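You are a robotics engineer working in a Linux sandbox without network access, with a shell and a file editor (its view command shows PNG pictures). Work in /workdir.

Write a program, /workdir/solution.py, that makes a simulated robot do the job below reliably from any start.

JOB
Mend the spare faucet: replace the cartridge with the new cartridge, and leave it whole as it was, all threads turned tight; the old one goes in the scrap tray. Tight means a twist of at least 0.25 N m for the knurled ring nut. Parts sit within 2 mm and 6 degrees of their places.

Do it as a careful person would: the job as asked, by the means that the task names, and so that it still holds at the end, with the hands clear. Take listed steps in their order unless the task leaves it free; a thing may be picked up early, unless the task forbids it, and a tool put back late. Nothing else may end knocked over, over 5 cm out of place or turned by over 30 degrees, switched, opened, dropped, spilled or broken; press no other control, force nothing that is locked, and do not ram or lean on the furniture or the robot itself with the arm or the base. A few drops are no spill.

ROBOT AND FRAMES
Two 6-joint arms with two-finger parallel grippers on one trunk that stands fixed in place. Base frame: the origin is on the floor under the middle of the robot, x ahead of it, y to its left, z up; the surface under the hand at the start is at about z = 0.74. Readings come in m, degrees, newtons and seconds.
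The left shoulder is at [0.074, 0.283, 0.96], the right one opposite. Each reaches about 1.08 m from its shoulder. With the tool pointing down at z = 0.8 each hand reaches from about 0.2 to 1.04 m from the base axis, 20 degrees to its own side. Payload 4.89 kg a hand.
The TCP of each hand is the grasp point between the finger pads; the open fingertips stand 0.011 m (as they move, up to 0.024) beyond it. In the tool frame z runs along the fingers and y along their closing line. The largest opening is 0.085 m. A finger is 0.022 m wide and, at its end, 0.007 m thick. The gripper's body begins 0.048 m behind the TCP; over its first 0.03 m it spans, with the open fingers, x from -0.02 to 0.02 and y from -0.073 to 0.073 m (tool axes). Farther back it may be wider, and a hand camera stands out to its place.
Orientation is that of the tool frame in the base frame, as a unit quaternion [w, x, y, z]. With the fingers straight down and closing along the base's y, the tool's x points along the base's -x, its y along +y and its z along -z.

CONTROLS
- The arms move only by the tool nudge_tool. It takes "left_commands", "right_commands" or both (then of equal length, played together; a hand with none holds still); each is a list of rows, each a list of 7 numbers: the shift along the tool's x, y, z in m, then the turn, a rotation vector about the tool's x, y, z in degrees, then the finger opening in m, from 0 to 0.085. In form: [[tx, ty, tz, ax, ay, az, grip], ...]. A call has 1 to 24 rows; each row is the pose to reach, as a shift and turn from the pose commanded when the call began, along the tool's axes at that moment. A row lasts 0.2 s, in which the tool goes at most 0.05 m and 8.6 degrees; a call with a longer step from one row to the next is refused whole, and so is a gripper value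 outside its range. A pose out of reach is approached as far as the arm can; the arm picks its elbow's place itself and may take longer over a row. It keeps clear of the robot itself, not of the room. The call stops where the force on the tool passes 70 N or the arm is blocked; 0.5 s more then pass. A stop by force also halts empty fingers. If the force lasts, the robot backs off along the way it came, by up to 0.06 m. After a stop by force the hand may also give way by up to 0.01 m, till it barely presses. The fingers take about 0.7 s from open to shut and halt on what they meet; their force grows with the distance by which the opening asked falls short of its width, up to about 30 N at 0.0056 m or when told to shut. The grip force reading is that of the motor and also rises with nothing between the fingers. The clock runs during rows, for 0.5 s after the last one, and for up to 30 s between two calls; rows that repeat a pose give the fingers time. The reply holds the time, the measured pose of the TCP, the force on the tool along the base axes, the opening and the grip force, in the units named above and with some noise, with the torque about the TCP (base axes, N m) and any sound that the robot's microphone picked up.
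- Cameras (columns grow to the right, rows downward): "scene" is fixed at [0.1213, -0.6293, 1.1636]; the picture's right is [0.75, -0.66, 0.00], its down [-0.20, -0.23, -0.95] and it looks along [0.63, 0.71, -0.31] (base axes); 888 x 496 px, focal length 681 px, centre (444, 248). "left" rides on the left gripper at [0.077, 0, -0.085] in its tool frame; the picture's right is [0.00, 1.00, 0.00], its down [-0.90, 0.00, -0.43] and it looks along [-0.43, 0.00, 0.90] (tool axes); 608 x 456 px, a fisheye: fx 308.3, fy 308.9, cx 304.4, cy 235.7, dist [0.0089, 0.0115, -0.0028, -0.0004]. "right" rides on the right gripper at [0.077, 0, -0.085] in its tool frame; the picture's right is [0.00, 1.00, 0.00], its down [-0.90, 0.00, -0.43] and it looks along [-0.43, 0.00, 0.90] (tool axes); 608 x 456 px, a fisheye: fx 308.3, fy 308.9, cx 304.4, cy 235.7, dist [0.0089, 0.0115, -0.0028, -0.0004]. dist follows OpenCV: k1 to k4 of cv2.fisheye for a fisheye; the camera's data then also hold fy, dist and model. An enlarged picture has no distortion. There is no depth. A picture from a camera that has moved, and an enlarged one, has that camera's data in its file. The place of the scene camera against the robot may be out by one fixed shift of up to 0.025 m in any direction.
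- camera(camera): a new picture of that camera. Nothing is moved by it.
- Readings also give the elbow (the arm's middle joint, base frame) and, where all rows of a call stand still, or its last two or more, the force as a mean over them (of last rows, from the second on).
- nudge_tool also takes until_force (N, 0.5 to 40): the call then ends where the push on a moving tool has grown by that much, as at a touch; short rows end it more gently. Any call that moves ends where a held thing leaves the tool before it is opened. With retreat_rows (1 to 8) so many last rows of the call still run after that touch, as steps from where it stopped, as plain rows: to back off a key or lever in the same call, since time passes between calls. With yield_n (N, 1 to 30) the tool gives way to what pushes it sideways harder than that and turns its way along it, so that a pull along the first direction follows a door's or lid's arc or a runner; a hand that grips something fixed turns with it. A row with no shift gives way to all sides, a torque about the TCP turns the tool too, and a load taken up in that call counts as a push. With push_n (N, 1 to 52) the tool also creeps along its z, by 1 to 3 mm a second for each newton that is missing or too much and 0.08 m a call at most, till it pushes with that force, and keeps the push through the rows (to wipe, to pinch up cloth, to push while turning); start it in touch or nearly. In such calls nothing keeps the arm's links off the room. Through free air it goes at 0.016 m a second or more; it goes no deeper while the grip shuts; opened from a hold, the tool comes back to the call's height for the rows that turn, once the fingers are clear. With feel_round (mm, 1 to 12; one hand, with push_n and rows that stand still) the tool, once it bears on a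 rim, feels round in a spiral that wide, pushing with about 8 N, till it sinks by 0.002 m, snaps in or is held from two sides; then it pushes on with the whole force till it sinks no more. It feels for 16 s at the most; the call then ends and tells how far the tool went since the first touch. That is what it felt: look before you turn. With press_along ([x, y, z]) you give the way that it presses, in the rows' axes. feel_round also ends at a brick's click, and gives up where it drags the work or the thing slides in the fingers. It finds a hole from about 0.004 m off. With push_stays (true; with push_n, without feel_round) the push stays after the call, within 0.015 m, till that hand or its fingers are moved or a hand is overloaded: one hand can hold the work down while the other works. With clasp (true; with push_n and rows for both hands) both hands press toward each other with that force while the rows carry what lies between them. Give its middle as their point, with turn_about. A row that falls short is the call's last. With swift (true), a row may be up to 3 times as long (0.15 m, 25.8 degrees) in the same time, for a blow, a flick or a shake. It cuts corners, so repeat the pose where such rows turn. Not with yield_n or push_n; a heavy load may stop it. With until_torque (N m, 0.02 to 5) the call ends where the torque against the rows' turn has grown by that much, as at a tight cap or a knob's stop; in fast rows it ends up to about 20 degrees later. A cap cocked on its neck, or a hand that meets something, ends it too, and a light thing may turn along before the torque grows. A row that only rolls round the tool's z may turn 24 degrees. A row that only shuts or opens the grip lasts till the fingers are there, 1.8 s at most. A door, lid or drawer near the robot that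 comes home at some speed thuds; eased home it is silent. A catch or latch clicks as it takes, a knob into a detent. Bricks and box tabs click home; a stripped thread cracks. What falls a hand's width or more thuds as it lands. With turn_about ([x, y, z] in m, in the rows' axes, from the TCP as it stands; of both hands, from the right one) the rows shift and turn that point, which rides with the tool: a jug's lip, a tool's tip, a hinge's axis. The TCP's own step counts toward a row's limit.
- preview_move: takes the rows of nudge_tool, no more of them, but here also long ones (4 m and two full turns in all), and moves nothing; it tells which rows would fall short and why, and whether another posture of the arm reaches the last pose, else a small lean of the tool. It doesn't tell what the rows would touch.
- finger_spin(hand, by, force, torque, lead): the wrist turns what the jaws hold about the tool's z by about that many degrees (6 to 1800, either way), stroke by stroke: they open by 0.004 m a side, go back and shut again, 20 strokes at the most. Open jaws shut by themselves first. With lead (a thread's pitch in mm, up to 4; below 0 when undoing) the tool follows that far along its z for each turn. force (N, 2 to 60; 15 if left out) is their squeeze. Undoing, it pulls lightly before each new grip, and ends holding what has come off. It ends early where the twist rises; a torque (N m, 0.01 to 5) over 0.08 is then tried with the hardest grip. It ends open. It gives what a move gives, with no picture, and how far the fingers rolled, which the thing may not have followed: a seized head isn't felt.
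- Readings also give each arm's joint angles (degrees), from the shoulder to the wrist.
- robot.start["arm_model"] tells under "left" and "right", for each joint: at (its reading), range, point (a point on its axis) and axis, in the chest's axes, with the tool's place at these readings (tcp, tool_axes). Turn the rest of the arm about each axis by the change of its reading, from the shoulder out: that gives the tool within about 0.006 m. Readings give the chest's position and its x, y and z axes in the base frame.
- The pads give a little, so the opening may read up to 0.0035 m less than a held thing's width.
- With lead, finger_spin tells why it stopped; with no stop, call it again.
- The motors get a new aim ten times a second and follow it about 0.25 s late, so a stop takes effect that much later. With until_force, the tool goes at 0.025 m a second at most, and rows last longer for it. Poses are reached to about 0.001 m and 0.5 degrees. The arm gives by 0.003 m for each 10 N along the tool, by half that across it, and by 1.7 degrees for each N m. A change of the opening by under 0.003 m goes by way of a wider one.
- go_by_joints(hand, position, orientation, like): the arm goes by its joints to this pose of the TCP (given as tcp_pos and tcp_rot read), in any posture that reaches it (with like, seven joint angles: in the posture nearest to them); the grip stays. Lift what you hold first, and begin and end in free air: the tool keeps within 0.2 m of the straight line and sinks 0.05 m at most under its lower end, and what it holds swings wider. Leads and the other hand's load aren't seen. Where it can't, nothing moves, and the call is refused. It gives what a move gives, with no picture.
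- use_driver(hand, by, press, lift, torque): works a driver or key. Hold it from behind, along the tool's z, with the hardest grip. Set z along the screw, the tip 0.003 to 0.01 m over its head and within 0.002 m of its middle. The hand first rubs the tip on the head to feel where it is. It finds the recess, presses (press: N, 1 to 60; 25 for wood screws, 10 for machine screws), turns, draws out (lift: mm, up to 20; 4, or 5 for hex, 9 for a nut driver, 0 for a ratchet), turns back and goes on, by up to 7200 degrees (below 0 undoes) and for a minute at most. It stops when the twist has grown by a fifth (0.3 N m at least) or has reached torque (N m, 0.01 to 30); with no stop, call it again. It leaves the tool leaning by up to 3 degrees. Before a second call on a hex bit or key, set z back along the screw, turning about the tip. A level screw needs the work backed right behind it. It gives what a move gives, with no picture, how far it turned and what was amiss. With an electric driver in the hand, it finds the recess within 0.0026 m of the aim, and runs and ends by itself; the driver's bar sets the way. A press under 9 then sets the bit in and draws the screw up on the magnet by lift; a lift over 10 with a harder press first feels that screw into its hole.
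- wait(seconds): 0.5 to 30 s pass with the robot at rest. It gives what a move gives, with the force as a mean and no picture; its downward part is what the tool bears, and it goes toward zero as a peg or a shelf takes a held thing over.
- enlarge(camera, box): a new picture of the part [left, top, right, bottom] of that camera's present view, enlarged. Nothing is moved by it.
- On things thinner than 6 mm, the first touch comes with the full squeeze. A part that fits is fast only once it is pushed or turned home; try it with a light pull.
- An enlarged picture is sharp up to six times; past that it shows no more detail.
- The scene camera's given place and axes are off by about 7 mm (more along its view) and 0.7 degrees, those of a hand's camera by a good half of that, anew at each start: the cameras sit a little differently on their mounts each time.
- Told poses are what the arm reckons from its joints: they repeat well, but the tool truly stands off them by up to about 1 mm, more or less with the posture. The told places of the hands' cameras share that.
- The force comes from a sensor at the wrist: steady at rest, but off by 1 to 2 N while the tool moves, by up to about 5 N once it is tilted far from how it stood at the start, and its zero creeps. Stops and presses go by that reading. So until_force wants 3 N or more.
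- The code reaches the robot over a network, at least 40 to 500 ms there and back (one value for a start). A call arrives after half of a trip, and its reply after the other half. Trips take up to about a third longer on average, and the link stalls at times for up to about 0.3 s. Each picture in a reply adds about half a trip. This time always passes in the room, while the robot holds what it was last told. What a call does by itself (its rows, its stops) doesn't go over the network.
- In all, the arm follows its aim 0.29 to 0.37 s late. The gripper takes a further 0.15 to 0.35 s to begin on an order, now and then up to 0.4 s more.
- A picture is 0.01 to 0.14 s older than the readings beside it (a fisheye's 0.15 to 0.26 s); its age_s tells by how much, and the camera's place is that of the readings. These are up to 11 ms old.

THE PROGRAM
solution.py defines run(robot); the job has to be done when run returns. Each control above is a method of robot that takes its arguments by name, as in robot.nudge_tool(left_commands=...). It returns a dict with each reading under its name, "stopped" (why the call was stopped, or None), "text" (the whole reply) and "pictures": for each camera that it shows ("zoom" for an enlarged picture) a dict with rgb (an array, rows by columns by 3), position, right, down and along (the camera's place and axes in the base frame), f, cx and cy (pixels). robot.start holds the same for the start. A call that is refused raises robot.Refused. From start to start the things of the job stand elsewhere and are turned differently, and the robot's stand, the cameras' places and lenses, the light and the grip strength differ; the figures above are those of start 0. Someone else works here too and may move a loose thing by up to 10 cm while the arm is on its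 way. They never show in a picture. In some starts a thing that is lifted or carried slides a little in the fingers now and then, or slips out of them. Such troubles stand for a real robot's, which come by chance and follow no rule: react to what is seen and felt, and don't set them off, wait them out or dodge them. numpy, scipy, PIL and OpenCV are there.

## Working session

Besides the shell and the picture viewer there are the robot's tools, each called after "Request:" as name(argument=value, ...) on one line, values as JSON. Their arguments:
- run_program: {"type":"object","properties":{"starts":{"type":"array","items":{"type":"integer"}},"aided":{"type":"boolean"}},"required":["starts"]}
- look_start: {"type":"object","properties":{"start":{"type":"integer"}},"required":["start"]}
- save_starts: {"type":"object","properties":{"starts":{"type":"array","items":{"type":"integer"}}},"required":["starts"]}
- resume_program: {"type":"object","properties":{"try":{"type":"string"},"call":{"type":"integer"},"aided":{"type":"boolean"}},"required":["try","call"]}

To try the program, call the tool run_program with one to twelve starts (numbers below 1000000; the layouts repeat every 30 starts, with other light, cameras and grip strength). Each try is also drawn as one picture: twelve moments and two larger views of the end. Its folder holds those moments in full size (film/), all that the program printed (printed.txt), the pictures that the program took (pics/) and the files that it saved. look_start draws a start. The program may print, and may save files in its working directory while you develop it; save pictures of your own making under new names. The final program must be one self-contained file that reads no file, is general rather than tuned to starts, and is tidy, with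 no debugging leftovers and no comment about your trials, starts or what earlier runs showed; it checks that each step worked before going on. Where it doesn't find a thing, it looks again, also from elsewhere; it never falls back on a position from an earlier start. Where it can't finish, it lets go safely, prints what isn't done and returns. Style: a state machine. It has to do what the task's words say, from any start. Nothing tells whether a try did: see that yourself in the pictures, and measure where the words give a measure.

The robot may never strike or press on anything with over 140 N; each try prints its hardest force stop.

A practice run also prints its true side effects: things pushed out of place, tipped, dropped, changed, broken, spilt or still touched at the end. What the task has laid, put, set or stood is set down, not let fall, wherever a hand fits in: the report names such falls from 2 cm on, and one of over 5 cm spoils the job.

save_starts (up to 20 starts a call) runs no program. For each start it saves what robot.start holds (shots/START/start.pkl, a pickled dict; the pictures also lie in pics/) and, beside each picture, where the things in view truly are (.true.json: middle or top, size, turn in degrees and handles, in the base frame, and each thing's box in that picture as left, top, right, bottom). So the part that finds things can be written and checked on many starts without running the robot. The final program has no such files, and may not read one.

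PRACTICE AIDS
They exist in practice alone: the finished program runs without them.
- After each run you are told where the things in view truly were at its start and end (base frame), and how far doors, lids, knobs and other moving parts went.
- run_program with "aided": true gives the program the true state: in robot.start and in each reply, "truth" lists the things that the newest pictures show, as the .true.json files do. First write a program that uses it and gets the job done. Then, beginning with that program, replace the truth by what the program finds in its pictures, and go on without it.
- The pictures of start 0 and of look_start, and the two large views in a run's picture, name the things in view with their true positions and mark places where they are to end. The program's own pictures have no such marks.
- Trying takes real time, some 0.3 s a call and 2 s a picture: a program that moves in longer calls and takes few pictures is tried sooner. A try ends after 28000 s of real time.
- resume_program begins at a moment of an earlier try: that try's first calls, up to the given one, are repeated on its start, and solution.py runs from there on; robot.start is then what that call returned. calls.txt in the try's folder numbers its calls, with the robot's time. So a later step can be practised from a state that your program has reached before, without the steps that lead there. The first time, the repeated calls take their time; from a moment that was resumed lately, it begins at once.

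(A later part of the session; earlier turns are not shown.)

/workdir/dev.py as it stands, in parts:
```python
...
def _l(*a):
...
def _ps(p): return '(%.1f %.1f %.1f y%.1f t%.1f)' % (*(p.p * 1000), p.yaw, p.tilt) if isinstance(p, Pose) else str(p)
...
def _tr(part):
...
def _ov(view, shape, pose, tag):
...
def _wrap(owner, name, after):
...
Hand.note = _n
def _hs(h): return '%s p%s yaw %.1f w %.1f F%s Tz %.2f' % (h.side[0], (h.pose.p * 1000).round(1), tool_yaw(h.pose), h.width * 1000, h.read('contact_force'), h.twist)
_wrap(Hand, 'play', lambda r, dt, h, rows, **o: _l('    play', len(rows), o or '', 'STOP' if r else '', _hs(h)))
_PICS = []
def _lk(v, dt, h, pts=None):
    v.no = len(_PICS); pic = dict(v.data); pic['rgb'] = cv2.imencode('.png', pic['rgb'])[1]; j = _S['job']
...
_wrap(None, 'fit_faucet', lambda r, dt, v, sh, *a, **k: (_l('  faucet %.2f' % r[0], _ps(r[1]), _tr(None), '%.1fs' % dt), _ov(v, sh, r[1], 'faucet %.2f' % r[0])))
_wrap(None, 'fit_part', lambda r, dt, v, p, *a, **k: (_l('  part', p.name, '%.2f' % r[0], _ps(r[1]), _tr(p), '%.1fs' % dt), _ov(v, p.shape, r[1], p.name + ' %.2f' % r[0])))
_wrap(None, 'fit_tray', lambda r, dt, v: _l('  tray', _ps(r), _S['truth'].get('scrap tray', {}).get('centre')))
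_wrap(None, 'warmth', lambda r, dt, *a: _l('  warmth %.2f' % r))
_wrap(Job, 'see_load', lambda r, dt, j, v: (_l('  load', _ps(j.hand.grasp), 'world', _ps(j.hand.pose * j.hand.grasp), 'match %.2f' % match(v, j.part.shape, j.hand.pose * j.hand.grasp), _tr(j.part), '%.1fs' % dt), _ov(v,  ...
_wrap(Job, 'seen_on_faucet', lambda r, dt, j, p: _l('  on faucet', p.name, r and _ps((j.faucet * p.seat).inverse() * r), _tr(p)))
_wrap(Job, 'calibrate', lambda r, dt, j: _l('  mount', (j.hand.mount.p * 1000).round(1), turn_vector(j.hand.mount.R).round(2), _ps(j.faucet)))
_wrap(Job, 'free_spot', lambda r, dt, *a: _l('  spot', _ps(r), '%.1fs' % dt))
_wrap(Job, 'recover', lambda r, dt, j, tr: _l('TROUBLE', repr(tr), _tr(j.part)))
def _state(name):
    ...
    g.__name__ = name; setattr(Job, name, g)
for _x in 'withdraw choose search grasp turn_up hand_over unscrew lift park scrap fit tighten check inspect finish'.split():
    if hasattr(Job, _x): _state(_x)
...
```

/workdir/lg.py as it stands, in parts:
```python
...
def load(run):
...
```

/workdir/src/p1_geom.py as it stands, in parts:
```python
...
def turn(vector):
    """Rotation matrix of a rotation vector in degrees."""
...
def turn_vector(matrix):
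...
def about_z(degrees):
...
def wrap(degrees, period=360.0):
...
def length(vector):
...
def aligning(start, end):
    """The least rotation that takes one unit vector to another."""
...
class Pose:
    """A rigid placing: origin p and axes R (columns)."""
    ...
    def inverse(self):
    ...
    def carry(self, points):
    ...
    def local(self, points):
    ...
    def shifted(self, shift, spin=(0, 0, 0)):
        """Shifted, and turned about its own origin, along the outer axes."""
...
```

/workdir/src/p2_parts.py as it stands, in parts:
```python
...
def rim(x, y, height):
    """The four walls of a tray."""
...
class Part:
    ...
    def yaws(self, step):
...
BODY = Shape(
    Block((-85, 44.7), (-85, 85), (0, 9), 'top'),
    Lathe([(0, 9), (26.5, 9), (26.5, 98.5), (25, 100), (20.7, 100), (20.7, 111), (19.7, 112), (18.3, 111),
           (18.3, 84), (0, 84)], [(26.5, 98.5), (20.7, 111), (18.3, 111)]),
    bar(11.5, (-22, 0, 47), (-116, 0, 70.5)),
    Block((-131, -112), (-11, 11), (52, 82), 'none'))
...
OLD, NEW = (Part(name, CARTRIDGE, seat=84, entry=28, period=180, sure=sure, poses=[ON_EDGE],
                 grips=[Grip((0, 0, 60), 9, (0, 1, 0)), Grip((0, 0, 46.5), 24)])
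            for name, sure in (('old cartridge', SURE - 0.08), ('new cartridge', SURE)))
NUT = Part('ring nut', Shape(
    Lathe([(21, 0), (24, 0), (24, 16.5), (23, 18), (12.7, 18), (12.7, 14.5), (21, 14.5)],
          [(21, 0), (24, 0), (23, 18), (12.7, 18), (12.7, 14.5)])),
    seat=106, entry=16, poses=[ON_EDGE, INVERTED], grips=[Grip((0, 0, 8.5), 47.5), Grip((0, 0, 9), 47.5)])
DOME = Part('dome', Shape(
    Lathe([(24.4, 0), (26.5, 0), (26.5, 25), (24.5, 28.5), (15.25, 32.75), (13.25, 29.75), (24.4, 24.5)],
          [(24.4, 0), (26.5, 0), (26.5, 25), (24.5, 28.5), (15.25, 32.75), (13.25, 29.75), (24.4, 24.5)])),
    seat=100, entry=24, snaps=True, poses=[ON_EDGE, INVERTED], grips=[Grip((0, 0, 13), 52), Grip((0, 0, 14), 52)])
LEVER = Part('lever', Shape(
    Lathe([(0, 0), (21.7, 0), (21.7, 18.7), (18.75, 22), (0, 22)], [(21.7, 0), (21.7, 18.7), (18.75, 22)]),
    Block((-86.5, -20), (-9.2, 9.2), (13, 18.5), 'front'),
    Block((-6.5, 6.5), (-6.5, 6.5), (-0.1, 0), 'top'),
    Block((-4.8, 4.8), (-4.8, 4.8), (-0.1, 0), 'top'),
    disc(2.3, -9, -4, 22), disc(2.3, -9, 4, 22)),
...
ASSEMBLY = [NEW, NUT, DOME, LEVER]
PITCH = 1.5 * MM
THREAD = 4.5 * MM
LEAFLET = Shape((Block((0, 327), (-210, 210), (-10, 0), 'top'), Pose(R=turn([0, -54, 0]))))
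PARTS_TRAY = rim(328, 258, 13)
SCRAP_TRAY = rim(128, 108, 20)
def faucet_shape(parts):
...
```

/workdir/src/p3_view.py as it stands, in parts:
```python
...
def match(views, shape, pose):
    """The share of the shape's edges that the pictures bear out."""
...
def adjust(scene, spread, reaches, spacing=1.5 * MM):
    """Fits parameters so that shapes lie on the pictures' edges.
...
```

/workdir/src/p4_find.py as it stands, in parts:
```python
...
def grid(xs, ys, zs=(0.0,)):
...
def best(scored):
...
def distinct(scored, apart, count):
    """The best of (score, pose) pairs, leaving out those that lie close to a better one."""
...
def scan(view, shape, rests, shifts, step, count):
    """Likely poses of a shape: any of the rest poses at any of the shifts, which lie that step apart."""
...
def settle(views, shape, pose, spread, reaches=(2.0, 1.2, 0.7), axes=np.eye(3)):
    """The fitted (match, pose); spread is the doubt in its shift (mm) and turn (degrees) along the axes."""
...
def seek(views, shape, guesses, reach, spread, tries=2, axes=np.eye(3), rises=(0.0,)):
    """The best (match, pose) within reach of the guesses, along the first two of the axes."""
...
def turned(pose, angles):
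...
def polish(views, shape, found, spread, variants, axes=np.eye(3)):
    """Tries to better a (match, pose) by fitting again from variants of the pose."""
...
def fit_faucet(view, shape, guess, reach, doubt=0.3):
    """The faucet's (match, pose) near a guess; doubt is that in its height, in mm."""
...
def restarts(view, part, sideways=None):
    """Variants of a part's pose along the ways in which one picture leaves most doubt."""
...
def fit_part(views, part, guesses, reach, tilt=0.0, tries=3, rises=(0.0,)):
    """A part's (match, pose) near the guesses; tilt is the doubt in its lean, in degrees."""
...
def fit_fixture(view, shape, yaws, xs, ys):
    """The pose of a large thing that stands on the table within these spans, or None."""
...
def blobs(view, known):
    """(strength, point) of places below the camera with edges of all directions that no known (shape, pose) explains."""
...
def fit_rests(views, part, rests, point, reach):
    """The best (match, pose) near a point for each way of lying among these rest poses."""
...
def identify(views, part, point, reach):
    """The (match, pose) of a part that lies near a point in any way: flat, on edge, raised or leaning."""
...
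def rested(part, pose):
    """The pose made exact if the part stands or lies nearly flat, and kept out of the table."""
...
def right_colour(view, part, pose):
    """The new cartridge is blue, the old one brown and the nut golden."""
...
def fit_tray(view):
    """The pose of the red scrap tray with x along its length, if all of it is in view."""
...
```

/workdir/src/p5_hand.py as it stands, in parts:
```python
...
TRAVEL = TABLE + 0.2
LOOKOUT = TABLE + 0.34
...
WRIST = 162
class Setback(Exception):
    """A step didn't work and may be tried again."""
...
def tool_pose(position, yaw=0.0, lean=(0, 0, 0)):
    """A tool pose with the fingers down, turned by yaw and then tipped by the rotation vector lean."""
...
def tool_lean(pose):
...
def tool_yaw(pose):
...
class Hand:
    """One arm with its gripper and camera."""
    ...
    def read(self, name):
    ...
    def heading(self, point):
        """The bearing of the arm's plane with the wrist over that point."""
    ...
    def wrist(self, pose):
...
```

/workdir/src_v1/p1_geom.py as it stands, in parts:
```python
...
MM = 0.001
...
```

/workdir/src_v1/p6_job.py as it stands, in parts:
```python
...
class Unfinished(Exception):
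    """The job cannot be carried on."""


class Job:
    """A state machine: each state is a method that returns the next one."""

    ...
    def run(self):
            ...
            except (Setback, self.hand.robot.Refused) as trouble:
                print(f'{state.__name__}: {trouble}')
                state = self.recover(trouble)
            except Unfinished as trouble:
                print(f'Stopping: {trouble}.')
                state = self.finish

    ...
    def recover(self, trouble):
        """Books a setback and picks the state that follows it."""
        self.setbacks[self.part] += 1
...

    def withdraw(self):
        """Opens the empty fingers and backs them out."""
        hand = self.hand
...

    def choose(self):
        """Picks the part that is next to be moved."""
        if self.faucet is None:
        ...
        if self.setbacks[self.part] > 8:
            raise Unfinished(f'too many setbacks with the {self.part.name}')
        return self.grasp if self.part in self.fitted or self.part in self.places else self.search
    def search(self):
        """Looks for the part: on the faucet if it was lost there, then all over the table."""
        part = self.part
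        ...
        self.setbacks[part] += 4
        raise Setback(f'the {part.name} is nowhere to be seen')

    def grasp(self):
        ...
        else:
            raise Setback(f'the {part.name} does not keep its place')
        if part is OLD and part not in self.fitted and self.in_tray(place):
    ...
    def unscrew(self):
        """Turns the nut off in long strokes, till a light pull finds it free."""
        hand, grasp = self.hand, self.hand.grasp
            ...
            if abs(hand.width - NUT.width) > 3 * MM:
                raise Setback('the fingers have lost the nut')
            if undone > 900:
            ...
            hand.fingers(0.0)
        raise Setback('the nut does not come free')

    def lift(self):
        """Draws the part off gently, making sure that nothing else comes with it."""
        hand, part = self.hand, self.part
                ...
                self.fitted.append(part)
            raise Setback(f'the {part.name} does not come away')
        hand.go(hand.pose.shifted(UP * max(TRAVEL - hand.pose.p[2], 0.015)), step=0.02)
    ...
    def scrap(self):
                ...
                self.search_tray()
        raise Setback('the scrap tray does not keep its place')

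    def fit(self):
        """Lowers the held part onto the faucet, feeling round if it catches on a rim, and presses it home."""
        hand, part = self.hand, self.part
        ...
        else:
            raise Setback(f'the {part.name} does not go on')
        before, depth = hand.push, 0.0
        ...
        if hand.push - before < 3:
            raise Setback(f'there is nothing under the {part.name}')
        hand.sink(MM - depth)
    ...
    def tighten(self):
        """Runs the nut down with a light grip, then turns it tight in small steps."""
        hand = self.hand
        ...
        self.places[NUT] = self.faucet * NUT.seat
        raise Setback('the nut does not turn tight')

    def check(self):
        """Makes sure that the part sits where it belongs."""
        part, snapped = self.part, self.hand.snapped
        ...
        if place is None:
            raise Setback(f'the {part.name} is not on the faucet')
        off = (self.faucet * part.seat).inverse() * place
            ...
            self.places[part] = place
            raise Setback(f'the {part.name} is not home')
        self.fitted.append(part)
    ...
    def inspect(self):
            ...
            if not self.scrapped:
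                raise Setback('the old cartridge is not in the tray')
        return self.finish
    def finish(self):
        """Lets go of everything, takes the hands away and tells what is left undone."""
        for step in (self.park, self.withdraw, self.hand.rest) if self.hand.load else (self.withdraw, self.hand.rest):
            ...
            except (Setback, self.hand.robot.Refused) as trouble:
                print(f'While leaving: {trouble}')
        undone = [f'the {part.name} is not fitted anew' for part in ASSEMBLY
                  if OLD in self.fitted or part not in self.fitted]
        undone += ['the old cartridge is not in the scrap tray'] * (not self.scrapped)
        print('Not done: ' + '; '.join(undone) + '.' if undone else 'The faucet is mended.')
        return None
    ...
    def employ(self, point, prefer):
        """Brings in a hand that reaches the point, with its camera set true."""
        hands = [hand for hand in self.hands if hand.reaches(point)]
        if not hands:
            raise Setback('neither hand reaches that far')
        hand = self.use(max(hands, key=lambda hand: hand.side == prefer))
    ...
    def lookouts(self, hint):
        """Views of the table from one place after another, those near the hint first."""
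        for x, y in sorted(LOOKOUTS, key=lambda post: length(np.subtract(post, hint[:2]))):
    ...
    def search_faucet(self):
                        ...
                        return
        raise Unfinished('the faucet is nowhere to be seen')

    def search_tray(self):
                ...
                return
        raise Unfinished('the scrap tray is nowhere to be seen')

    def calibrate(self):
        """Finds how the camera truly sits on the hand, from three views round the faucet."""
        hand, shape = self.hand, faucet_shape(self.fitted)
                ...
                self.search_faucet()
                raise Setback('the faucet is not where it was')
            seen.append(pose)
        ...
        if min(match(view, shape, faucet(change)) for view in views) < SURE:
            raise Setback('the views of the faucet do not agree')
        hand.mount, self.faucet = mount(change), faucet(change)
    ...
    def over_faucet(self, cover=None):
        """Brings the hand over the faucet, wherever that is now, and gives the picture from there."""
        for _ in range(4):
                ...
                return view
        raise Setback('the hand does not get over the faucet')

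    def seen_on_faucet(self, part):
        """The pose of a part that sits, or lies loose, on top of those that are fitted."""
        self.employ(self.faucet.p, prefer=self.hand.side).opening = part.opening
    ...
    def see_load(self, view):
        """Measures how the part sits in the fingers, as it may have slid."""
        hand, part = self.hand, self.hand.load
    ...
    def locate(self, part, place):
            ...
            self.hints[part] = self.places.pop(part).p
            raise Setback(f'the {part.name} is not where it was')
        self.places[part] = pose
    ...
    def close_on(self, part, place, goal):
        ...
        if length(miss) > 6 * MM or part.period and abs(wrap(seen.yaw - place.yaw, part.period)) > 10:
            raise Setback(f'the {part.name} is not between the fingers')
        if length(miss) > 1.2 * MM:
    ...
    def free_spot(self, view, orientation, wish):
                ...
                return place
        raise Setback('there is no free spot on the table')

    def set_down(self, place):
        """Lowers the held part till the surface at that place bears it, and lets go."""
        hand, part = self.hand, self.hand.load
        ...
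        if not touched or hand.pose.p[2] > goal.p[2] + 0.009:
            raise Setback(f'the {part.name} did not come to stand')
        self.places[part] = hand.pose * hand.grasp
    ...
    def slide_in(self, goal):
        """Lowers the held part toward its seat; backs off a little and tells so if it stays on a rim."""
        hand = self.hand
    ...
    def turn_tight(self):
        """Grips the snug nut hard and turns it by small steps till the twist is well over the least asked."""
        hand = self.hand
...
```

```bash
cd /workdir; cat > src/p7_job.py <<'E'


# ---------------------------------------------------------------- the job

LOOKOUTS = [(0.66, 0.06), (0.66, 0.3), (0.68, -0.28), (0.45, 0.18), (0.45, -0.18), (0.8, 0.18), (0.8, -0.16),
            (0.5, 0.5), (0.5, -0.52), (0.8, 0.45), (0.8, -0.45), (0.36, 0.0)]
FIXTURES = [(LEAFLET, range(-18, 19, 3), (0.7, 1.02), (-0.25, 0.25)),
            (PARTS_TRAY, range(-24, 25, 3), (0.5, 0.95), (0.15, 0.6))]
TIGHT = 0.45
PATIENCE = 16


class Unfinished(Exception):
    """The job cannot be carried on."""


def box_round(point, radius):
    return point + grid((-radius, radius), (-radius, radius))


class Job:
    """A state machine: each state is a method that returns the next one."""

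    def __init__(self, robot):
        readings = dict(robot.start)
        self.troubles = Setback, robot.Refused
        self.hands = [Hand(robot, side, readings) for side in ('left', 'right')]
        self.hand = self.hands[1]
        self.faucet = self.tray = self.part = None
        self.fixtures = []
        self.fitted = [OLD, NUT, DOME, LEVER]
        self.places = {}
        self.hints = {}
        self.scrapped = False
        self.setbacks = collections.Counter()
        self.tried = []

    def run(self):
        state = self.choose
        while state:
            try:
                state = state()
            except self.troubles as trouble:
                print(f'{state.__name__}: {trouble}')
                state = self.recover(trouble)
            except Unfinished as trouble:
                print(f'Stopping: {trouble}.')
                state = self.finish

    # ------------------------------------------------------------ states

    def recover(self, trouble):
        """Books a setback and picks the state that follows it."""
        self.setbacks[self.part] += 1
        if isinstance(trouble, Dropped):
            self.hints[self.part] = self.hand.pose.p
        if self.setbacks[self.part] > PATIENCE + 4:
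            return self.finish
        return self.park if self.hand.load else self.withdraw

    def withdraw(self):
        """Opens the empty fingers and backs them out."""
        hand = self.hand
        if hand.opening <= max(0, hand.width - MM):
            hand.fingers(min(0.085, hand.width + 0.02))
        hand.back_out(0.012)
        return self.choose

    def choose(self):
        """Picks the part that is next to be moved."""
        if self.faucet is None:
            return self.look_round
        if OLD in self.fitted:
            astray = [part for part in ASSEMBLY[len(self.fitted):]
                      if part not in self.places or self.on_faucet(self.places[part])]
            self.part = astray[0] if astray else self.fitted[-1]
        elif not self.scrapped and self.setbacks[OLD] < PATIENCE:
            self.part = OLD
        elif self.fitted != ASSEMBLY:
            self.part = ASSEMBLY[len(self.fitted)]
        else:
            return self.inspect
        if self.setbacks[self.part] > PATIENCE:
            raise Unfinished(f'too many setbacks with the {self.part.name}')
        return self.grasp if self.part in self.fitted or self.part in self.places else self.search

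    def look_round(self):
        """Finds the faucet and the large things that the hands have to keep clear of."""
        view = next(self.lookouts(LOOKOUTS[0]))
        found = [(shape, fit_fixture(view, shape, *spans)) for shape, *spans in FIXTURES]
        self.fixtures = [(shape, pose) for shape, pose in found if pose]
        self.search_faucet()
        return self.choose

    def search(self):
        """Looks for the part: on the faucet if it was lost there, then all over the table."""
        part = self.part
        hint = self.hints.get(part, np.array(LOOKOUTS[1]))
        place = self.seen_on_faucet(part) if length(hint[:2] - self.faucet.p[:2]) < 0.05 else None
        guesses = (guess for view in self.lookouts(hint) for guess in self.likely_places(view, hint))
        place = place or next(filter(None, map(self.examine, guesses)), None)
        if place is None:
            self.setbacks[part] += PATIENCE // 3
            raise Setback(f'the {part.name} is nowhere to be seen')
        self.places[part] = place
        return self.choose

    def grasp(self):
        """Takes hold of a standing part from above, looking at it from there and again between the open fingers."""
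        part = self.part
        place = self.faucet * part.seat if part in self.fitted else self.places[part]
        hand = self.employ(place.p, prefer='right' if part is OLD else 'left')
        hand.opening, above = part.grip.opening, None
        for _ in range(5):
            goal = self.plan_grasp(place)
            if goal is None:
                return self.turn_up
            if above and length((goal.p - above.p)[:2]) < 0.01 and abs(wrap(tool_yaw(goal) - tool_yaw(above))) < 15:
                break
            above = goal.shifted(UP * max(TRAVEL - goal.p[2], 0.035))
            hand.travel(above)
            place = self.locate(place, [self.look_at(place)])
        else:
            raise Setback(f'the {part.name} does not keep its place')
        self.approach(goal)
        seen = self.locate(place, [self.look_at(place)])
        miss = (seen.p - place.p + goal.p - hand.pose.p) * [1, 1, 0]
        if length(miss) > 6 * MM or part.period and abs(wrap(seen.yaw - place.yaw, part.period)) > 10:
            raise Setback(f'the {part.name} is not between the fingers')
        if length(miss) > 1.2 * MM:
            hand.go(hand.pose.shifted(miss))
        backwards = part is LEVER and goal.R[:, 0] @ place.R[:, 0] > 0
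        self.shut_on(part.spare_grips[0] if backwards else part.grip, goal, place)
        return self.unscrew if part is NUT and self.on_faucet(place) else self.lift

    def turn_up(self):
        """Takes a part that lies badly, at such a slant that it can be set down better."""
        part = self.part
        self.setbacks[part] += 1
        hand, _, _ = self.plan_turning(self.hands)
        self.employ(hand.over(self.places[part].p), prefer=hand.side)
        place = self.locate(self.places[part], self.views_round(self.places[part]))
        _, grip, goal = self.plan_turning([hand])
        self.tried.append((hand, goal))
        hand.opening = grip.opening
        hand.travel((goal * Pose(-UP * APPROACH)).shifted(UP * 0.1))
        self.approach(goal)
        self.shut_on(grip, goal, place)
        return self.lift

    def unscrew(self):
        """Turns the nut off in long strokes, till a light pull finds it free."""
        hand = self.hand
        undone = 0 if NUT in self.fitted else 720
        hand.load = None
        for press in (4 * MM, 7 * MM, 10 * MM):
            hand.sink(press)
            hand.roll(-12, rate=2)
            hand.roll(-6, rate=6)
            loose = abs(hand.twist) < 0.2
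            hand.sink(-press)
            if loose:
                break
        for _ in range(8):
            stroke = WRIST - hand.wrist(hand.pose)
            hand.roll(-stroke, -PITCH * stroke / 360)
            undone += stroke
            if abs(hand.width - NUT.grip.width) > 3 * MM:
                raise Setback('the fingers have lost the nut')
            if undone > 900:
                before = hand.push
                hand.sink(-3 * MM)
                if hand.push - before > -2.5:
                    hand.take(NUT, NUT.grip, hand.grasp)
                    return self.lift
                hand.sink(3 * MM)
            hand.fingers(0.058)
            hand.roll(hand.wrist(hand.pose) + WRIST)
            hand.fingers(0.0)
        raise Setback('the nut does not come free')

    def lift(self):
        """Draws the part off gently, making sure that nothing else comes with it."""
        hand, part = self.hand, self.part
        start, before, fitted = hand.pose, hand.push, part in self.fitted
        if fitted:
            self.fitted.remove(part)
        place = self.places.pop(part, None)
        hand.sink(-14 * MM)
        if hand.push - before < -6:
            hand.go(start, step=2 * MM, touch=8)
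            hand.release()
            if fitted:
                self.fitted.append(part)
            else:
                self.places[part] = place
            raise Setback(f'the {part.name} does not come away')
        hand.back_out(0.02)
        if hand.awkward or OLD in self.fitted:
            return self.park
        if part is OLD:
            return self.scrap
        return self.fit if hand.reaches(self.faucet.p) else self.park

    def park(self):
        """Sets the held part down on a free spot of the table, as near upright as the way it is held allows."""
        hand, part = self.hand, self.part
        wish = np.array([max(0.43, self.faucet.p[0] - 0.21), 0.5 * self.faucet.p[1], TABLE])
        wish[1] += 0.07 * self.variation()
        hand.travel(tool_pose(hand.over(wish + [0.03, 0, 0], TRAVEL + 0.06 * hand.awkward)))
        view = hand.look(screens=[(part.shape, hand.pose * hand.grasp)])
        self.see_load(hand.look(self.load_points()))
        stance = part.stances[stance_costs(part, hand.grip, hand.grasp).argmin() if hand.awkward else 0]
        place = plan_place(hand, stance, view, wish, self.obstacles())
        if place is None:
            raise Setback('there is no free spot on the table')
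        self.set_down(place)
        return self.withdraw

    def scrap(self):
        """Stands the old cartridge in the scrap tray, and looks that it stays there."""
        hand = self.hand
        for _ in range(4):
            aim = self.tray or self.search_tray()
            if length((hand.over(aim.p) - aim.p)[:2]) > 0.025:
                raise Setback('the scrap tray is out of reach')
            hand.travel(tool_pose(hand.over(aim.p)))
            self.tray = fit_tray(hand.look())
            if self.tray and length(self.tray.p - aim.p) < 0.01:
                self.see_load(hand.look(self.load_points()))
                held = hand.pose * hand.grasp
                self.set_down(Pose(hand.over(self.tray.p, TABLE), aligning(held.R[:, 2], UP) @ held.R))
                hand.back_out(0.012)
                self.see_scrap()
                return self.choose
        raise Setback('the scrap tray does not keep its place')

    def fit(self):
        """Lowers the held part onto the faucet, feeling round if it catches on a rim, and presses it home."""
        hand, part = self.hand, self.part
        self.see_load(self.over_faucet())
        held = hand.pose * hand.grasp
        twist = wrap(held.yaw - self.faucet.yaw, part.period) if part.period else 0.0
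        orientation = about_z(-twist) @ aligning(held.R[:, 2], UP) @ held.R
        seat = Pose((self.faucet * part.seat).p + UP * THREAD * (part is NUT), orientation)
        goal = seat * hand.grasp.inverse()
        hand.snapped = False
        hand.go(goal.shifted(UP * (part.entry + 7 * MM)), step=0.008)
        for offset in ((0, 0), (1, 0), (-1, 0), (0, 1), (0, -1), (2, 0), (-2, 0), (0, 2), (0, -2)):
            if self.slide_in(goal.shifted(self.faucet.R[:, :2] @ offset * MM)):
                break
        else:
            raise Setback(f'the {part.name} does not go on')
        before, depth = hand.push, 0.0
        while depth == 0 or part.snaps and not hand.snapped and depth < 12 * MM:
            hand.sink(5 * MM)
            depth += 5 * MM
        if hand.push - before < 3:
            raise Setback(f'there is nothing under the {part.name}')
        hand.sink(MM - depth)
        hand.release()
        self.hints[part] = self.faucet.p
        return self.tighten if part is NUT else self.check

    def tighten(self):
        """Runs the nut down with a light grip, then turns it tight in small steps."""
        hand = self.hand
        for _ in range(3):
            for _ in range(7):
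                hand.roll(hand.wrist(hand.pose) - WRIST)
                hand.fingers(NUT.grip.width - 3 * MM)
                hand.sink(1.5 * MM)
                snug = hand.roll(2 * WRIST, PITCH * WRIST / 180, rate=15, until_torque=0.15)
                hand.fingers(0.06)
                if snug:
                    break
                hand.sink(-1.5 * MM)
            else:
                break
            hand.roll(hand.wrist(hand.pose) - wrap(self.faucet.yaw - hand.heading(hand.pose.p)))
            if self.turn_tight():
                return self.check
        self.places[NUT] = self.faucet * NUT.seat
        raise Setback('the nut does not turn tight')

    def check(self):
        """Makes sure that the part sits where it belongs."""
        part, snapped = self.part, self.hand.snapped
        self.hand.back_out(0.02)
        place = self.seen_on_faucet(part)
        if place is None:
            raise Setback(f'the {part.name} is not on the faucet')
        off = (self.faucet * part.seat).inverse() * place
        askew = part.period and abs(wrap(off.yaw, part.period)) > 5
        silent = part.snaps and not snapped and self.setbacks[part] < 2
        if length(off.p) > 2.6 * MM or off.tilt > 4 or askew or silent:
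            self.places[part] = place
            raise Setback(f'the {part.name} is not home')
        self.fitted.append(part)
        return self.choose

    def inspect(self):
        """Makes sure that the old cartridge still stands in the tray."""
        self.part = OLD
        if self.scrapped:
            self.see_scrap()
        return self.finish

    def finish(self):
        """Lets go of everything, takes the hands away and tells what is left undone."""
        hand = self.hand
        for step in (self.park, self.park, self.lay_down, self.withdraw, hand.rest):
            try:
                if hand.load or step in (self.withdraw, hand.rest):
                    step()
            except self.troubles as trouble:
                self.setbacks[self.part] += 1
                print(f'While leaving: {trouble}')
        undone = [f'the {part.name} is not fitted anew' for part in ASSEMBLY
                  if OLD in self.fitted or part not in self.fitted]
        undone += ['the old cartridge is not in the scrap tray'] * (not self.in_tray())
        print('Not done: ' + '; '.join(undone) + '.' if undone else 'The faucet is mended.')
        return None

    # ------------------------------------------------------------ looking

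    def variation(self):
        """0 at first, then 1 and -1 as setbacks come, so that a step isn't repeated in just the same way."""
        return (self.setbacks[self.part] + 1) % 3 - 1

    def use(self, hand):
        if hand is not self.hand:
            self.hand.rest()
            self.hand = hand
        return hand

    def employ(self, point, prefer):
        """Brings in a hand that reaches the point, with its camera set true."""
        hands = [hand for hand in self.hands if hand.reaches(point)]
        if not hands:
            raise Setback('neither hand reaches that far')
        hand = self.use(max(hands, key=lambda hand: hand.side == prefer))
        if hand.mount is None:
            self.calibrate()
        return hand

    def things(self):
        """The (shape, pose) of the faucet, the fixtures and the scrap tray, as far as they are known."""
        things = [(faucet_shape(self.fitted), self.faucet), *self.fixtures, (SCRAP_TRAY, self.tray)]
        return [(shape, pose) for shape, pose in things if pose]

    def lookouts(self, hint):
        """Views of the table from one place after another, those near the hint first."""
        for x, y in sorted(LOOKOUTS, key=lambda post: length(np.subtract(post, hint[:2]))):
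            post = tool_pose([x, y, LOOKOUT])
            if not self.hand.load:
                self.use(self.hands[y < 0]).opening = 0.085
            if self.hand.reaches(post.p):
                self.hand.travel(post)
                view = self.hand.look()
                self.tray = fit_tray(view) or self.tray
                yield view

    def search_faucet(self):
        shape = faucet_shape(self.fitted)
        rests = turned(Pose(UP * TABLE), range(0, 360, 10))
        shifts = grid(np.arange(0.4, 0.98, 0.008), np.arange(-0.35, 0.42, 0.008))
        for view in self.lookouts(self.faucet.p if self.faucet else LOOKOUTS[0]):
            for guess in scan(view, shape, rests, shifts, 0.008, 6):
                score, pose = seek([view], shape, turned(guess, (-5, 0, 5)), 0.012, [6, 6, 6, 0, 0, 4], 1)
                if score > 0.5:
                    score, pose = fit_faucet(self.hand.look(pose.carry(shape.hull)), shape, pose, 0.01, doubt=6)
                    if score > 0.55:
                        self.faucet = Pose([pose.p[0], pose.p[1], TABLE], pose.R)
                        return
        raise Unfinished('the faucet is nowhere to be seen')

    def search_tray(self):
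        for _ in self.lookouts(LOOKOUTS[2]):
            if self.tray:
                return self.tray
        self.setbacks[OLD] += PATIENCE // 3
        raise Setback('the scrap tray is nowhere to be seen')

    def calibrate(self):
        """Finds how the camera truly sits on the hand, from three views round the faucet."""
        hand, shape = self.hand, faucet_shape(self.fitted)
        above = hand.over(self.faucet.p, TRAVEL + 0.015)
        hand.travel(tool_pose(above, hand.heading(above)))
        views, seen = [], []
        for angle in (0, 85, -170):
            hand.roll(angle)
            views.append(hand.look(self.faucet.carry(shape.hull)))
            score, pose = fit_faucet(views[-1], shape, self.faucet, 0.025, doubt=8)
            if score < 0.5:
                self.search_faucet()
                raise Setback('the faucet is not where it was')
            seen.append(pose)
        slopes = np.vstack([np.c_[-view.told.R, np.eye(3)[:, :2]] for view in views])
        *shift, x, y = np.linalg.lstsq(slopes, np.concatenate([pose.p - UP * TABLE for pose in seen]), rcond=None)[0]

        def mount(change):
            return Pose(shift + change[:3], turn(change[3:6]))

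        def faucet(change):
            return Pose([x + change[6], y + change[7], TABLE], about_z(change[8]) @ seen[0].R)

        change = adjust(lambda c: [(view, view.told * mount(c), shape, faucet(c)) for view in views],
                        [3 * MM] * 3 + [0.4] * 3 + [3 * MM, 3 * MM, 1], np.array([3, 2.5, 2, 1.5, 1, 0.7, 0.6]) * MM)
        if min(match([view], shape, faucet(change)) for view in views) < SURE:
            raise Setback('the views of the faucet do not agree')
        hand.mount, self.faucet = mount(change), faucet(change)
        hand.roll(hand.wrist(hand.pose) - wrap(self.faucet.yaw - hand.heading(above)))

    def faucet_points(self, cover=None):
        """Points that span the faucet's stem and plate, with the part that may cover it."""
        hull = faucet_shape(self.fitted).hull
        points = self.faucet.carry(hull[hull[:, 0] > -0.086])
        if cover:
            points = np.vstack([points, (self.faucet * cover.seat).carry(cover.shape.hull[::3] * [0.3, 1, 1.5])])
        return points

    def load_points(self):
        hand = self.hand
        hull = hand.grasp.carry(hand.load.shape.hull)
        return hand.pose.carry(np.vstack([hull[np.abs(hull[:, 0]) < 0.045] + [dx, 0, 0] for dx in (-0.008, 0.008)]))

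    def see_faucet(self, view, cover=None):
        """Measures the faucet's place anew in that view; tells whether it is still there."""
        hand, screens = self.hand, view.screens
        if hand.load or cover:
            view.screens = screens + [(hand.load.shape, hand.pose * hand.grasp) if hand.load
                                      else (cover.shape, self.faucet * cover.seat)]
        score, pose = fit_faucet(view, faucet_shape(self.fitted), self.faucet, 0.02)
        view.screens = screens
        if score > SURE:
            self.faucet = Pose([pose.p[0], pose.p[1], TABLE], pose.R)
        return score > SURE

    def over_faucet(self, cover=None):
        """Brings the hand over the faucet, wherever that is now, and gives the picture from there."""
        hand = self.hand
        for _ in range(4):
            above = tool_pose(hand.over(self.faucet.p), self.faucet.yaw + (50 * self.variation() if cover else 0))
            hand.travel(above)
            points = self.faucet_points(cover)
            view = hand.look(np.vstack([points, self.load_points()]) if hand.load else points)
            if not self.see_faucet(view, cover):
                self.search_faucet()
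                self.use(hand)
            elif length((self.faucet.p - above.p)[:2]) < 0.006:
                return view
        raise Setback('the hand does not get over the faucet')

    def seen_on_faucet(self, part):
        """The pose of a part that sits, or lies loose, on top of those that are fitted."""
        self.employ(self.faucet.p, prefer=self.hand.side).opening = part.grip.opening
        views = [self.over_faucet(cover=part)]
        views[0].screens.append((faucet_shape(self.fitted), self.faucet))
        seat = self.faucet * part.seat
        spread = [0.3, 0.3, 2, 1, 1, 2]
        found = seek(views, part.shape, [seat.shifted(UP * rise * MM) for rise in (0, 2, 4, 6)], 0, spread, 3)
        if part.period:
            found = polish(views, part.shape, found, spread, lambda pose: turned(pose, (-2.5, 2.5)))
        if found[0] < 0.75:
            guesses = [seat.shifted(UP * rise, lean) * Pose(R=about_z(yaw))
                       for rise in np.linspace(5 * MM, part.entry + 3 * MM, 4) for yaw in part.yaws(30)
                       for lean in ((0, 0, 0), (12, 0, 0), (-12, 0, 0), (0, 12, 0), (0, -12, 0))]
            found = best([found, fit_part(views, part, guesses, 0.008, tilt=6, tries=6)])
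        return found[1] if found[0] > SURE and right_colour(views[0], part, found[1]) else None

    def see_load(self, view):
        """Measures how the part sits in the fingers, as it may have slid."""
        hand, part, views = self.hand, self.hand.load, [view]
        tool, spread = hand.pose, [2, 2, 0.7, 1, 2, 3]
        axes = tool.R[:, [0, 2, 1]] * [1, 1, -1]
        pad, known = Pose(UP * 0.012), tool * hand.grasp
        kept = settle(views, part.shape, known, spread, axes=axes)
        guesses = [tool * pad * Pose(R=turn([0, lean, 0])) * pad.inverse() * hand.grasp for lean in range(-24, 25, 6)]
        found = polish(views, part.shape, seek(views, part.shape, guesses, 0.012, spread, 4, axes), spread,
                       restarts(view, part, tool.R[:, 1]), axes)
        score, pose = found if found[0] > kept[0] + 0.03 else kept
        slid = known.inverse() * pose
        if score > 0.55 and (length(slid.p) > 2.5 * MM or length(turn_vector(slid.R)) > 3):
            hand.grasp = tool.inverse() * pose

    def see_scrap(self):
        """Looks whether the old cartridge stands in the scrap tray."""
        self.scrapped, place = False, self.places[OLD]
        hand = self.employ(place.p, prefer='right')
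        hand.travel(tool_pose(hand.over(place.p)))
        self.locate(place, [self.look_at(place)])
        self.tray = fit_tray(hand.look()) or self.tray
        self.scrapped = self.in_tray()
        if not self.scrapped:
            raise Setback('the old cartridge is not in the tray')

    def look_at(self, place):
        """An enlarged view of the part that is thought to be at that place."""
        if self.part in self.fitted:
            return self.hand.look(self.faucet_points())
        hull = place.carry(self.part.shape.hull)
        return self.hand.look(np.vstack([box_round(point, 0.018) for point in hull[::5]]), self.things()[:1])

    def views_round(self, place):
        """Two enlarged views of the part, from either side of it."""
        hand, yaw, views = self.hand, 60 * self.variation(), []
        hand.opening = 0.085
        for side in (hand.sign, -hand.sign):
            post = place.carry(self.part.middle) + about_z(yaw) @ [0, 0.07 * side, 0]
            hand.travel(tool_pose(hand.over(post, max(TRAVEL, place.p[2] + 0.12)), yaw))
            views.append(self.look_at(place))
        return views

    def locate(self, place, views):
        """Measures anew the part that is thought to be at that place."""
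        part = self.part
        if part in self.fitted:
            if not self.see_faucet(views[0]):
                self.withdraw()
                self.search_faucet()
                raise Setback('the faucet is not where it was')
            return self.faucet * part.seat
        score, pose = fit_part(views, part, [place], 0.02, tilt=3 * (place.tilt > 3))
        if score < part.sure or not right_colour(views[0], part, pose):
            self.hints[part] = self.places.pop(part).p
            raise Setback(f'the {part.name} is not where it was')
        self.places[part] = rested(part, pose)
        return self.places[part]

    def likely_places(self, view, hint):
        """Poses in which the part may lie in a lookout's view, the best first; each blob is enlarged for that."""
        part, things = self.part, self.things()
        others = [place.carry(other.middle) for other, place in self.places.items()]
        view.screens += things
        ranked = [(strength - 0.2 * length(point[:2] - hint[:2])
                   - 0.3 * any(length(point - other) < 0.035 for other in others), point)
                  for strength, point in blobs(view, things) if strength > 0.12 and point[0] > 0.24]
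        found = []
        for _, point in sorted(ranked, key=lambda pair: -pair[0])[:5]:
            zoom = self.hand.look(box_round(point, 0.09 if part is LEVER else 0.06), things[:1])
            score, pose = best(fit_rests([zoom], part, part.rests, point, 0.035))
            if score > 0.38 and right_colour(zoom, part, pose):
                found.append((score, pose))
                if score > 0.68:
                    break
        return [pose for _, pose in distinct(found, 0.03, 2)]

    def examine(self, guess):
        """The pose of the part if two close views find it near the guess, else None."""
        part = self.part
        nearest = min(self.hands, key=lambda hand: length((guess.p - hand.base)[:2]))
        self.employ(nearest.over(guess.p), prefer=self.hand.side)
        views = self.views_round(guess)
        score, pose = identify(views, part, guess.carry(part.middle), 0.02)
        taken = any(length(pose.carry(part.middle) - place.carry(other.middle)) < 0.025
                    for other, place in self.places.items())
        sure = score > (0.72 if taken else part.sure) and all(right_colour(view, part, pose) for view in views)
        return pose if sure else None

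    def on_faucet(self, place):
        return place.p[2] > TABLE + 0.075

    def in_tray(self):
        if self.tray is None or OLD not in self.places:
            return False
        return bool((np.abs(self.tray.local(self.places[OLD].carry(OLD.middle))[:2]) < [0.055, 0.045]).all())

    # ------------------------------------------------------------ handling

    def obstacles(self):
        """Points on all that is known to stand on the table, but for the part that is being moved."""
        parts = [(part.shape, place) for part, place in self.places.items() if part is not self.part]
        return np.vstack([pose.carry(shape.hull) for shape, pose in self.things() + parts])

    def plan_grasp(self, place):
        """The tool's pose for taking the part from above, or None if it lies badly for that."""
        if self.part in self.fitted:
            return fitting_pose(self.part, place)
        if self.on_faucet(place):
            return plan_from_above(self.hand, self.part, place, np.empty((0, 3)), self.faucet.yaw)
        return plan_from_above(self.hand, self.part, place, self.obstacles(), 40 * self.variation())

    def plan_turning(self, hands):
        """A slanted grasp on the part, with the hand at work if it can, and unlike those already tried there."""
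        def whim(hand, tool):
            repeats = sum(other is hand and length(pose.p - tool.p) < 0.02 and np.trace(pose.R.T @ tool.R) > 2.85
                          for other, pose in self.tried)
            return 15 * (hand is not self.hand) + 50 * repeats

        plan = plan_slanted(hands, self.part, self.places[self.part], self.obstacles(), whim)
        if plan is None:
            self.hints[self.part] = self.places.pop(self.part).p
            raise Setback(f'there is no room to take the {self.part.name}')
        return plan

    def approach(self, goal):
        """Brings the open fingers round the part, feeling for anything in their way."""
        hand, raised = self.hand, goal.shifted(UP * 4 * MM)
        near = raised * Pose(-UP * min(APPROACH, hand.pose.p[2] - raised.p[2]))
        if hand.go(near, step=0.03, touch=6) or hand.go(raised, goal, step=3 * MM, touch=5):
            if length(hand.pose.p - goal.p) > 5 * MM:
                raise Setback(f'the fingers met something on the way to the {self.part.name}')
            hand.sink(-MM)

    def shut_on(self, grip, goal, place):
        """Shuts the fingers on the part, for whose place the tool's goal was planned."""
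        hand = self.hand
        hand.fingers(0.0)
        if abs(hand.width - grip.width) > 3.5 * MM:
            raise Setback(f'the fingers did not shut on the {self.part.name}')
        reached = Pose([goal.p[0], goal.p[1], hand.pose.p[2]], goal.R)
        hand.take(self.part, grip, reached.inverse() * place)

    def set_down(self, place):
        """Lowers the held part till the surface at that place bears it, and lets go."""
        hand, part = self.hand, self.part
        goal = place * hand.grasp.inverse()
        hand.travel(goal.shifted(UP * 0.11))
        hand.go(goal.shifted(UP * 0.04), step=0.014)
        touched = (hand.go(goal.shifted(UP * 0.012), step=0.005, touch=5)
                   or hand.go(goal.shifted(-UP * 0.012), step=1.5 * MM, touch=4))
        if not touched or hand.pose.p[2] > goal.p[2] + (0.02 if hand.awkward else 0.009):
            raise Setback(f'the {part.name} did not come to stand')
        self.hints[part] = place.p
        if not hand.awkward:
            self.places[part] = Pose([*(hand.pose * hand.grasp).p[:2], place.p[2]], place.R)
        hand.release()

    def lay_down(self):
        """Lowers the held part onto whatever is under it, and lets go."""
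        self.hand.go(self.hand.pose.shifted(UP * (TABLE - self.hand.pose.p[2])), step=3 * MM, touch=4)
        self.hand.release()

    def slide_in(self, goal):
        """Lowers the held part toward its seat; backs off a little and tells so if it stays on a rim."""
        hand = self.hand
        hand.go(Pose([goal.p[0], goal.p[1], hand.pose.p[2]], goal.R))
        for _ in range(5):
            hand.go(Pose([*hand.pose.p[:2], goal.p[2] - 3 * MM], goal.R), step=1.5 * MM, touch=4)
            height = hand.pose.p[2]
            if height < goal.p[2] + 3 * MM:
                return True
            hand.sink(4 * MM)
            if hand.pose.p[2] > height - 1.5 * MM:
                break
        hand.sink(-7 * MM)
        return False

    def turn_tight(self):
        """Grips the snug nut hard and turns it by small steps till the twist is well over the least asked."""
        hand = self.hand
        if not self.see_faucet(hand.look(self.faucet_points(NUT)), NUT):
            raise Setback('the faucet is not where it was')
        hand.go(Pose(fitting_pose(NUT, self.faucet * NUT.seat).p, hand.pose.R))
        idle = hand.twist
        hand.fingers(0.0)
        hand.sink(5 * MM)
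        most = 0.0
        for _ in range(10):
            hand.roll(3)
            twists = [hand.twist]
            for _ in range(2):
                hand.wait()
                twists.append(hand.twist)
            most = max(most, np.median(twists) - idle)
            if most > TIGHT:
                break
        hand.fingers(0.06)
        hand.sink(-5 * MM)
        return most > 0.33


def run(robot):
    Job(robot).run()
E
python3 - <<'E'
s=open('/workdir/dev.py').read()
s=s.replace("def _lk(v, dt, h, pts=None):","def _lk(v, dt, h, pts=None, screens=()):")
s=s.replace("""_wrap(None, 'fit_part', lambda r, dt, v, p, *a, **k: (_l('  part', p.name, '%.2f' % r[0], _ps(r[1]), _tr(p), '%.1fs' % dt), _ov(v, p.shape, r[1], p.name + ' %.2f' % r[0])))""",
"""def _mid(p, pose): return 'mid%s' % (pose.carry((p.shape.hull.max(0) + p.shape.hull.min(0)) / 2) * 1000).round(1)
_wrap(None, 'fit_part', lambda r, dt, v, p, *a, **k: (_l('  part', p.name, '%.2f' % r[0], _ps(r[1]), _mid(p, r[1]), _tr(p), '%.1fs' % dt), _ov(v[0], p.shape, r[1], p.name + ' %.2f' % r[0])))
_wrap(None, 'identify', lambda r, dt, v, p, *a, **k: _l('  IDENT', p.name, '%.2f' % r[0], _ps(r[1]), _mid(p, r[1]), _tr(p), '%.1fs' % dt))
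_wrap(None, 'fit_rests', lambda r, dt, v, p, *a, **k: len(v) == 1 and (_l('  glance', p.name, '%.2f' % best(r)[0], _ps(best(r)[1]), _tr(p), '%.1fs' % dt), _ov(v[0], p.shape, best(r)[1], 'glance %.2f' % best(r)[0])))
_wrap(None, 'plan_slanted', lambda r, dt, hs, p, place, *a: _l('  PLAN', r and (r[0].side, r[1].point * 1000, r[1].width, 'p', r[2].p.round(3), 'yaw %.0f' % tool_yaw(r[2]), 'lean', tool_lean(r[2]).round(), 'j7 %.0f' % r[0].wrist(r[2]), 'pad', (r[2].local(place.carry(r[1].point)) * 1000).round(),
      'stance %.0f' % p.stances[stance_costs(p, r[1], r[2].inverse() * place).argmin()].tilt), '%.1fs' % dt))
_wrap(None, 'plan_place', lambda r, dt, h, *a: _l('  spot', _ps(r), r and tool_lean(r * h.grasp.inverse()).round(), r and 'j7 %.0f' % h.wrist(r * h.grasp.inverse()), '%.1fs' % dt))
_wrap(None, 'fit_fixture', lambda r, dt, *a: _l('  fixture', _ps(r), '%.1fs' % dt))""")
s=s.replace("match(v, j.part.shape","match([v], j.part.shape")
s=s.replace("_wrap(Job, 'free_spot', lambda r, dt, *a: _l('  spot', _ps(r), '%.1fs' % dt))\n","")
s=s.replace("'withdraw choose search","'withdraw look_round choose search")
s=s.replace("yaw %.1f w %.1f F%s Tz %.2f' % (h.side[0], (h.pose.p * 1000).round(1), tool_yaw(h.pose),","yaw %.1f lean %.0f w %.1f F%s Tz %.2f' % (h.side[0], (h.pose.p * 1000).round(1), tool_yaw(h.pose), length(tool_lean(h.pose)),")
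open('/workdir/dev.py','w').write(s)
E
cat > v3.py <<'E'
exec(open('/workdir/dv.py').read())
class R: pass
R.start=pickle.load(open('shots/2/start.pkl','rb')); H=[Hand(R,s,dict(R.start)) for s in('left','right')]
print([ (round(h.wrist(h.pose),1), R.start[h.side+'_joint angles']) for h in H])
F=Pose([.68,.03,TABLE],about_z(10)); ob=np.vstack([F.carry(BODY.hull),Pose([.82,0,TABLE]).carry(LEAFLET.hull),Pose([.7,.38,TABLE],about_z(90)).carry(PARTS_TRAY.hull)])
print(len(ob))
rng=np.random.default_rng(1)
for part in (NEW,NUT,DOME,LEVER):
    kinds={tuple(np.round(r.R[2],1)):r for r in part.rests}
    for k,r in list(kinds.items())[1:]:
        for xy in ((.45,.05),(.6,-.14),(.78,.12),(.7,.36)):
            place=Pose([*xy,0],about_z(rng.uniform(0,360)))*r
            t=time.time(); pl=plan_slanted(H,part,place,ob,lambda h,t:0); dt=time.time()-t
            if not pl: print(part.name,k,xy,None); continue
            h,g,tool=pl; gr=tool.inverse()*place; c=stance_costs(part,g,gr); st=part.stances[c.argmin()]
            print(part.name[:5],'t%d'%place.tilt,xy,h.side[0],g.point*1000,'lean',tool_lean(tool).round()[:2],'j7 %.0f'%h.wrist(tool),'camup %.2f'%tool.R[2,0],'pad',(tool.local(place.carry(g.point))*1000).round(),'-> stance %.0f cost %.0f tool tilt %.0f'%(st.tilt,c.min(),length(tool_lean(st*gr.inverse()))),'%.1fs'%dt)
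E
python3 v3.py
```

```text
[(2.6, [2.5, 8.0, 0.0, 88.8, 96.8, 90.0, 2.5]), (-12.2, [12.1, 2.7, 0.0, 93.4, 96.1, 90.0, 12.1])]
6404
new c t90 (0.45, 0.05) r [ 0.   0.  46.5] lean [ -8. -44.] j7 123 camup 0.71 pad [ 0.  0. 16.] -> stance 0 cost 20 tool tilt 45 0.1s
new c t90 (0.6, -0.14) r [ 0.   0.  46.5] lean [24. 38.] j7 -27 camup 0.71 pad [ 0. -0. 16.] -> stance 0 cost 20 tool tilt 45 0.1s
new c t90 (0.78, 0.12) l [ 0.   0.  46.5] lean [-29.  16.] j7 31 camup 0.48 pad [ 0.  0. 20.] -> stance 0 cost 36 tool tilt 60 0.2s
new c t90 (0.7, 0.36) l [ 0.   0.  46.5] lean [22. 33.] j7 -25 camup 0.64 pad [ 4.  0. 16.] -> stance 0 cost 25 tool tilt 50 0.1s
ring  t90 (0.45, 0.05) l [0. 0. 9.] lean [-45.  -6.] j7 111 camup 0.71 pad [ 4. -0. 20.] -> stance 0 cost 20 tool tilt 45 0.1s
ring  t90 (0.6, -0.14) r [0. 0. 9.] lean [-30. -33.] j7 111 camup 0.71 pad [ 4.  0. 20.] -> stance 0 cost 20 tool tilt 45 0.2s
ring  t90 (0.78, 0.12) l [0. 0. 9.] lean [0. 0.] j7 -64 camup 0.00 pad [ 0.  0. 16.] -> stance 90 cost 135 tool tilt 0 1.0s
ring  t90 (0.7, 0.36) l [0. 0. 9.] lean [-33. -30.] j7 -64 camup -0.71 pad [-4. -0. 20.] -> stance 0 cost 20 tool tilt 45 0.1s
ring  t180 (0.45, 0.05) l [0. 0. 9.] lean [-44.   9.] j7 84 camup 0.71 pad [-4.  0. 20.] -> stance 90 cost 155 tool tilt 45 0.3s
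ring  t180 (0.6, -0.14) r [0. 0. 9.] lean [44.  8.] j7 -72 camup 0.71 pad [-4.  0. 20.] -> stance 90 cost 155 tool tilt 45 0.3s
ring  t180 (0.78, 0.12) l [0. 0. 9.] lean [-38. -23.] j7 132 camup 0.71 pad [-4.  0. 20.] -> stance 90 cost 155 tool tilt 45 0.3s
ring  t179 (0.7, 0.36) l [0. 0. 9.] lean [-44. -11.] j7 76 camup 0.71 pad [-4.  0. 20.] -> stance 90 cost 155 tool tilt 45 0.3s
dome t90 (0.45, 0.05) l [ 0.  0. 14.] lean [-44. -11.] j7 122 camup 0.71 pad [ 0.  0. 16.] -> stance 0 cost 20 tool tilt 45 0.1s
dome t90 (0.6, -0.14) r [ 0.  0. 14.] lean [45. -1.] j7 -87 camup 0.71 pad [ 0.  0. 16.] -> stance 0 cost 20 tool tilt 45 0.2s
dome t90 (0.78, 0.12) l [ 0.  0. 14.] lean [-44. -15.] j7 94 camup 0.68 pad [ 0. -0. 16.] -> stance 0 cost 20 tool tilt 45 0.4s
dome t90 (0.7, 0.36) l [ 0.  0. 14.] lean [-24. -38.] j7 138 camup 0.71 pad [ 0. -0. 16.] -> stance 0 cost 20 tool tilt 45 0.2s
dome t180 (0.45, 0.05) l [ 0.  0. 14.] lean [44. -9.] j7 -47 camup 0.71 pad [ 0. -0. 16.] -> stance 90 cost 155 tool tilt 45 0.5s
dome t179 (0.6, -0.14) l [ 0.  0. 14.] lean [-19.  41.] j7 41 camup 0.71 pad [ 0. -0. 16.] -> stance 90 cost 155 tool tilt 45 0.5s
dome t180 (0.78, 0.12) l [ 0.  0. 14.] lean [-13. -43.] j7 -4 camup -0.71 pad [-0. -0. 16.] -> stance 90 cost 155 tool tilt 45 0.5s
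dome t180 (0.7, 0.36) l [ 0.  0. 14.] lean [-3. 45.] j7 -1 camup 0.71 pad [ 0. -0. 16.] -> stance 90 cost 155 tool tilt 45 0.5s
lever t180 (0.45, 0.05) l [-72.    0.   15.5] lean [-63.  17.] j7 46 camup 0.91 pad [-8.  0. 20.] -> stance 50 cost 117 tool tilt 65 0.0s
lever t180 (0.6, -0.14) r [-72.    0.   15.5] lean [65. -5.] j7 -60 camup 0.91 pad [-8. -0. 20.] -> stance 50 cost 117 tool tilt 65 0.0s
lever t180 (0.78, 0.12) r [ 0.  0. 10.] lean [0. 0.] j7 131 camup 0.00 pad [ 0.  0. 16.] -> stance 180 cost 270 tool tilt 0 0.1s
lever t180 (0.7, 0.36) l [ 0.  0. 10.] lean [0. 0.] j7 -29 camup 0.00 pad [ 0.  0. 16.] -> stance 180 cost 270 tool tilt 0 0.1s
lever t90 (0.45, 0.05) l [-66.    0.   15.5] lean [-5. -9.] j7 1 camup -0.17 pad [ 0. -0. 16.] -> stance 45 cost 89 tool tilt 46 0.0s
lever t90 (0.6, -0.14) l [-66.    0.   15.5] lean [0. 0.] j7 97 camup 0.00 pad [ 0.  0. 20.] -> stance 45 cost 88 tool tilt 46 0.2s
lever (np.float64(0.1), np.float64(1.0), np.float64(0.0)) (0.78, 0.12) None
lever t90 (0.7, 0.36) l [-66.    0.   15.5] lean [10. -1.] j7 88 camup -0.17 pad [-0.  0. 16.] -> stance 45 cost 89 tool tilt 46 0.0s
lever t90 (0.45, 0.05) l [-66.    0.   15.5] lean [ 7. -7.] j7 -96 camup 0.17 pad [-0. -0. 16.] -> stance 45 cost 89 tool tilt 46 0.0s
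lever t90 (0.6, -0.14) r [-66.    0.   15.5] lean [-4. -9.] j7 132 camup 0.17 pad [ 0. -0. 16.] -> stance 45 cost 89 tool tilt 46 0.0s
lever (np.float64(0.1), np.float64(-1.0), np.float64(0.0)) (0.78, 0.12) None
lever t90 (0.7, 0.36) l [-66.    0.   15.5] lean [ 4. -9.] j7 23 camup -0.17 pad [ 0.  0. 16.] -> stance 45 cost 89 tool tilt 46 0.0s
```

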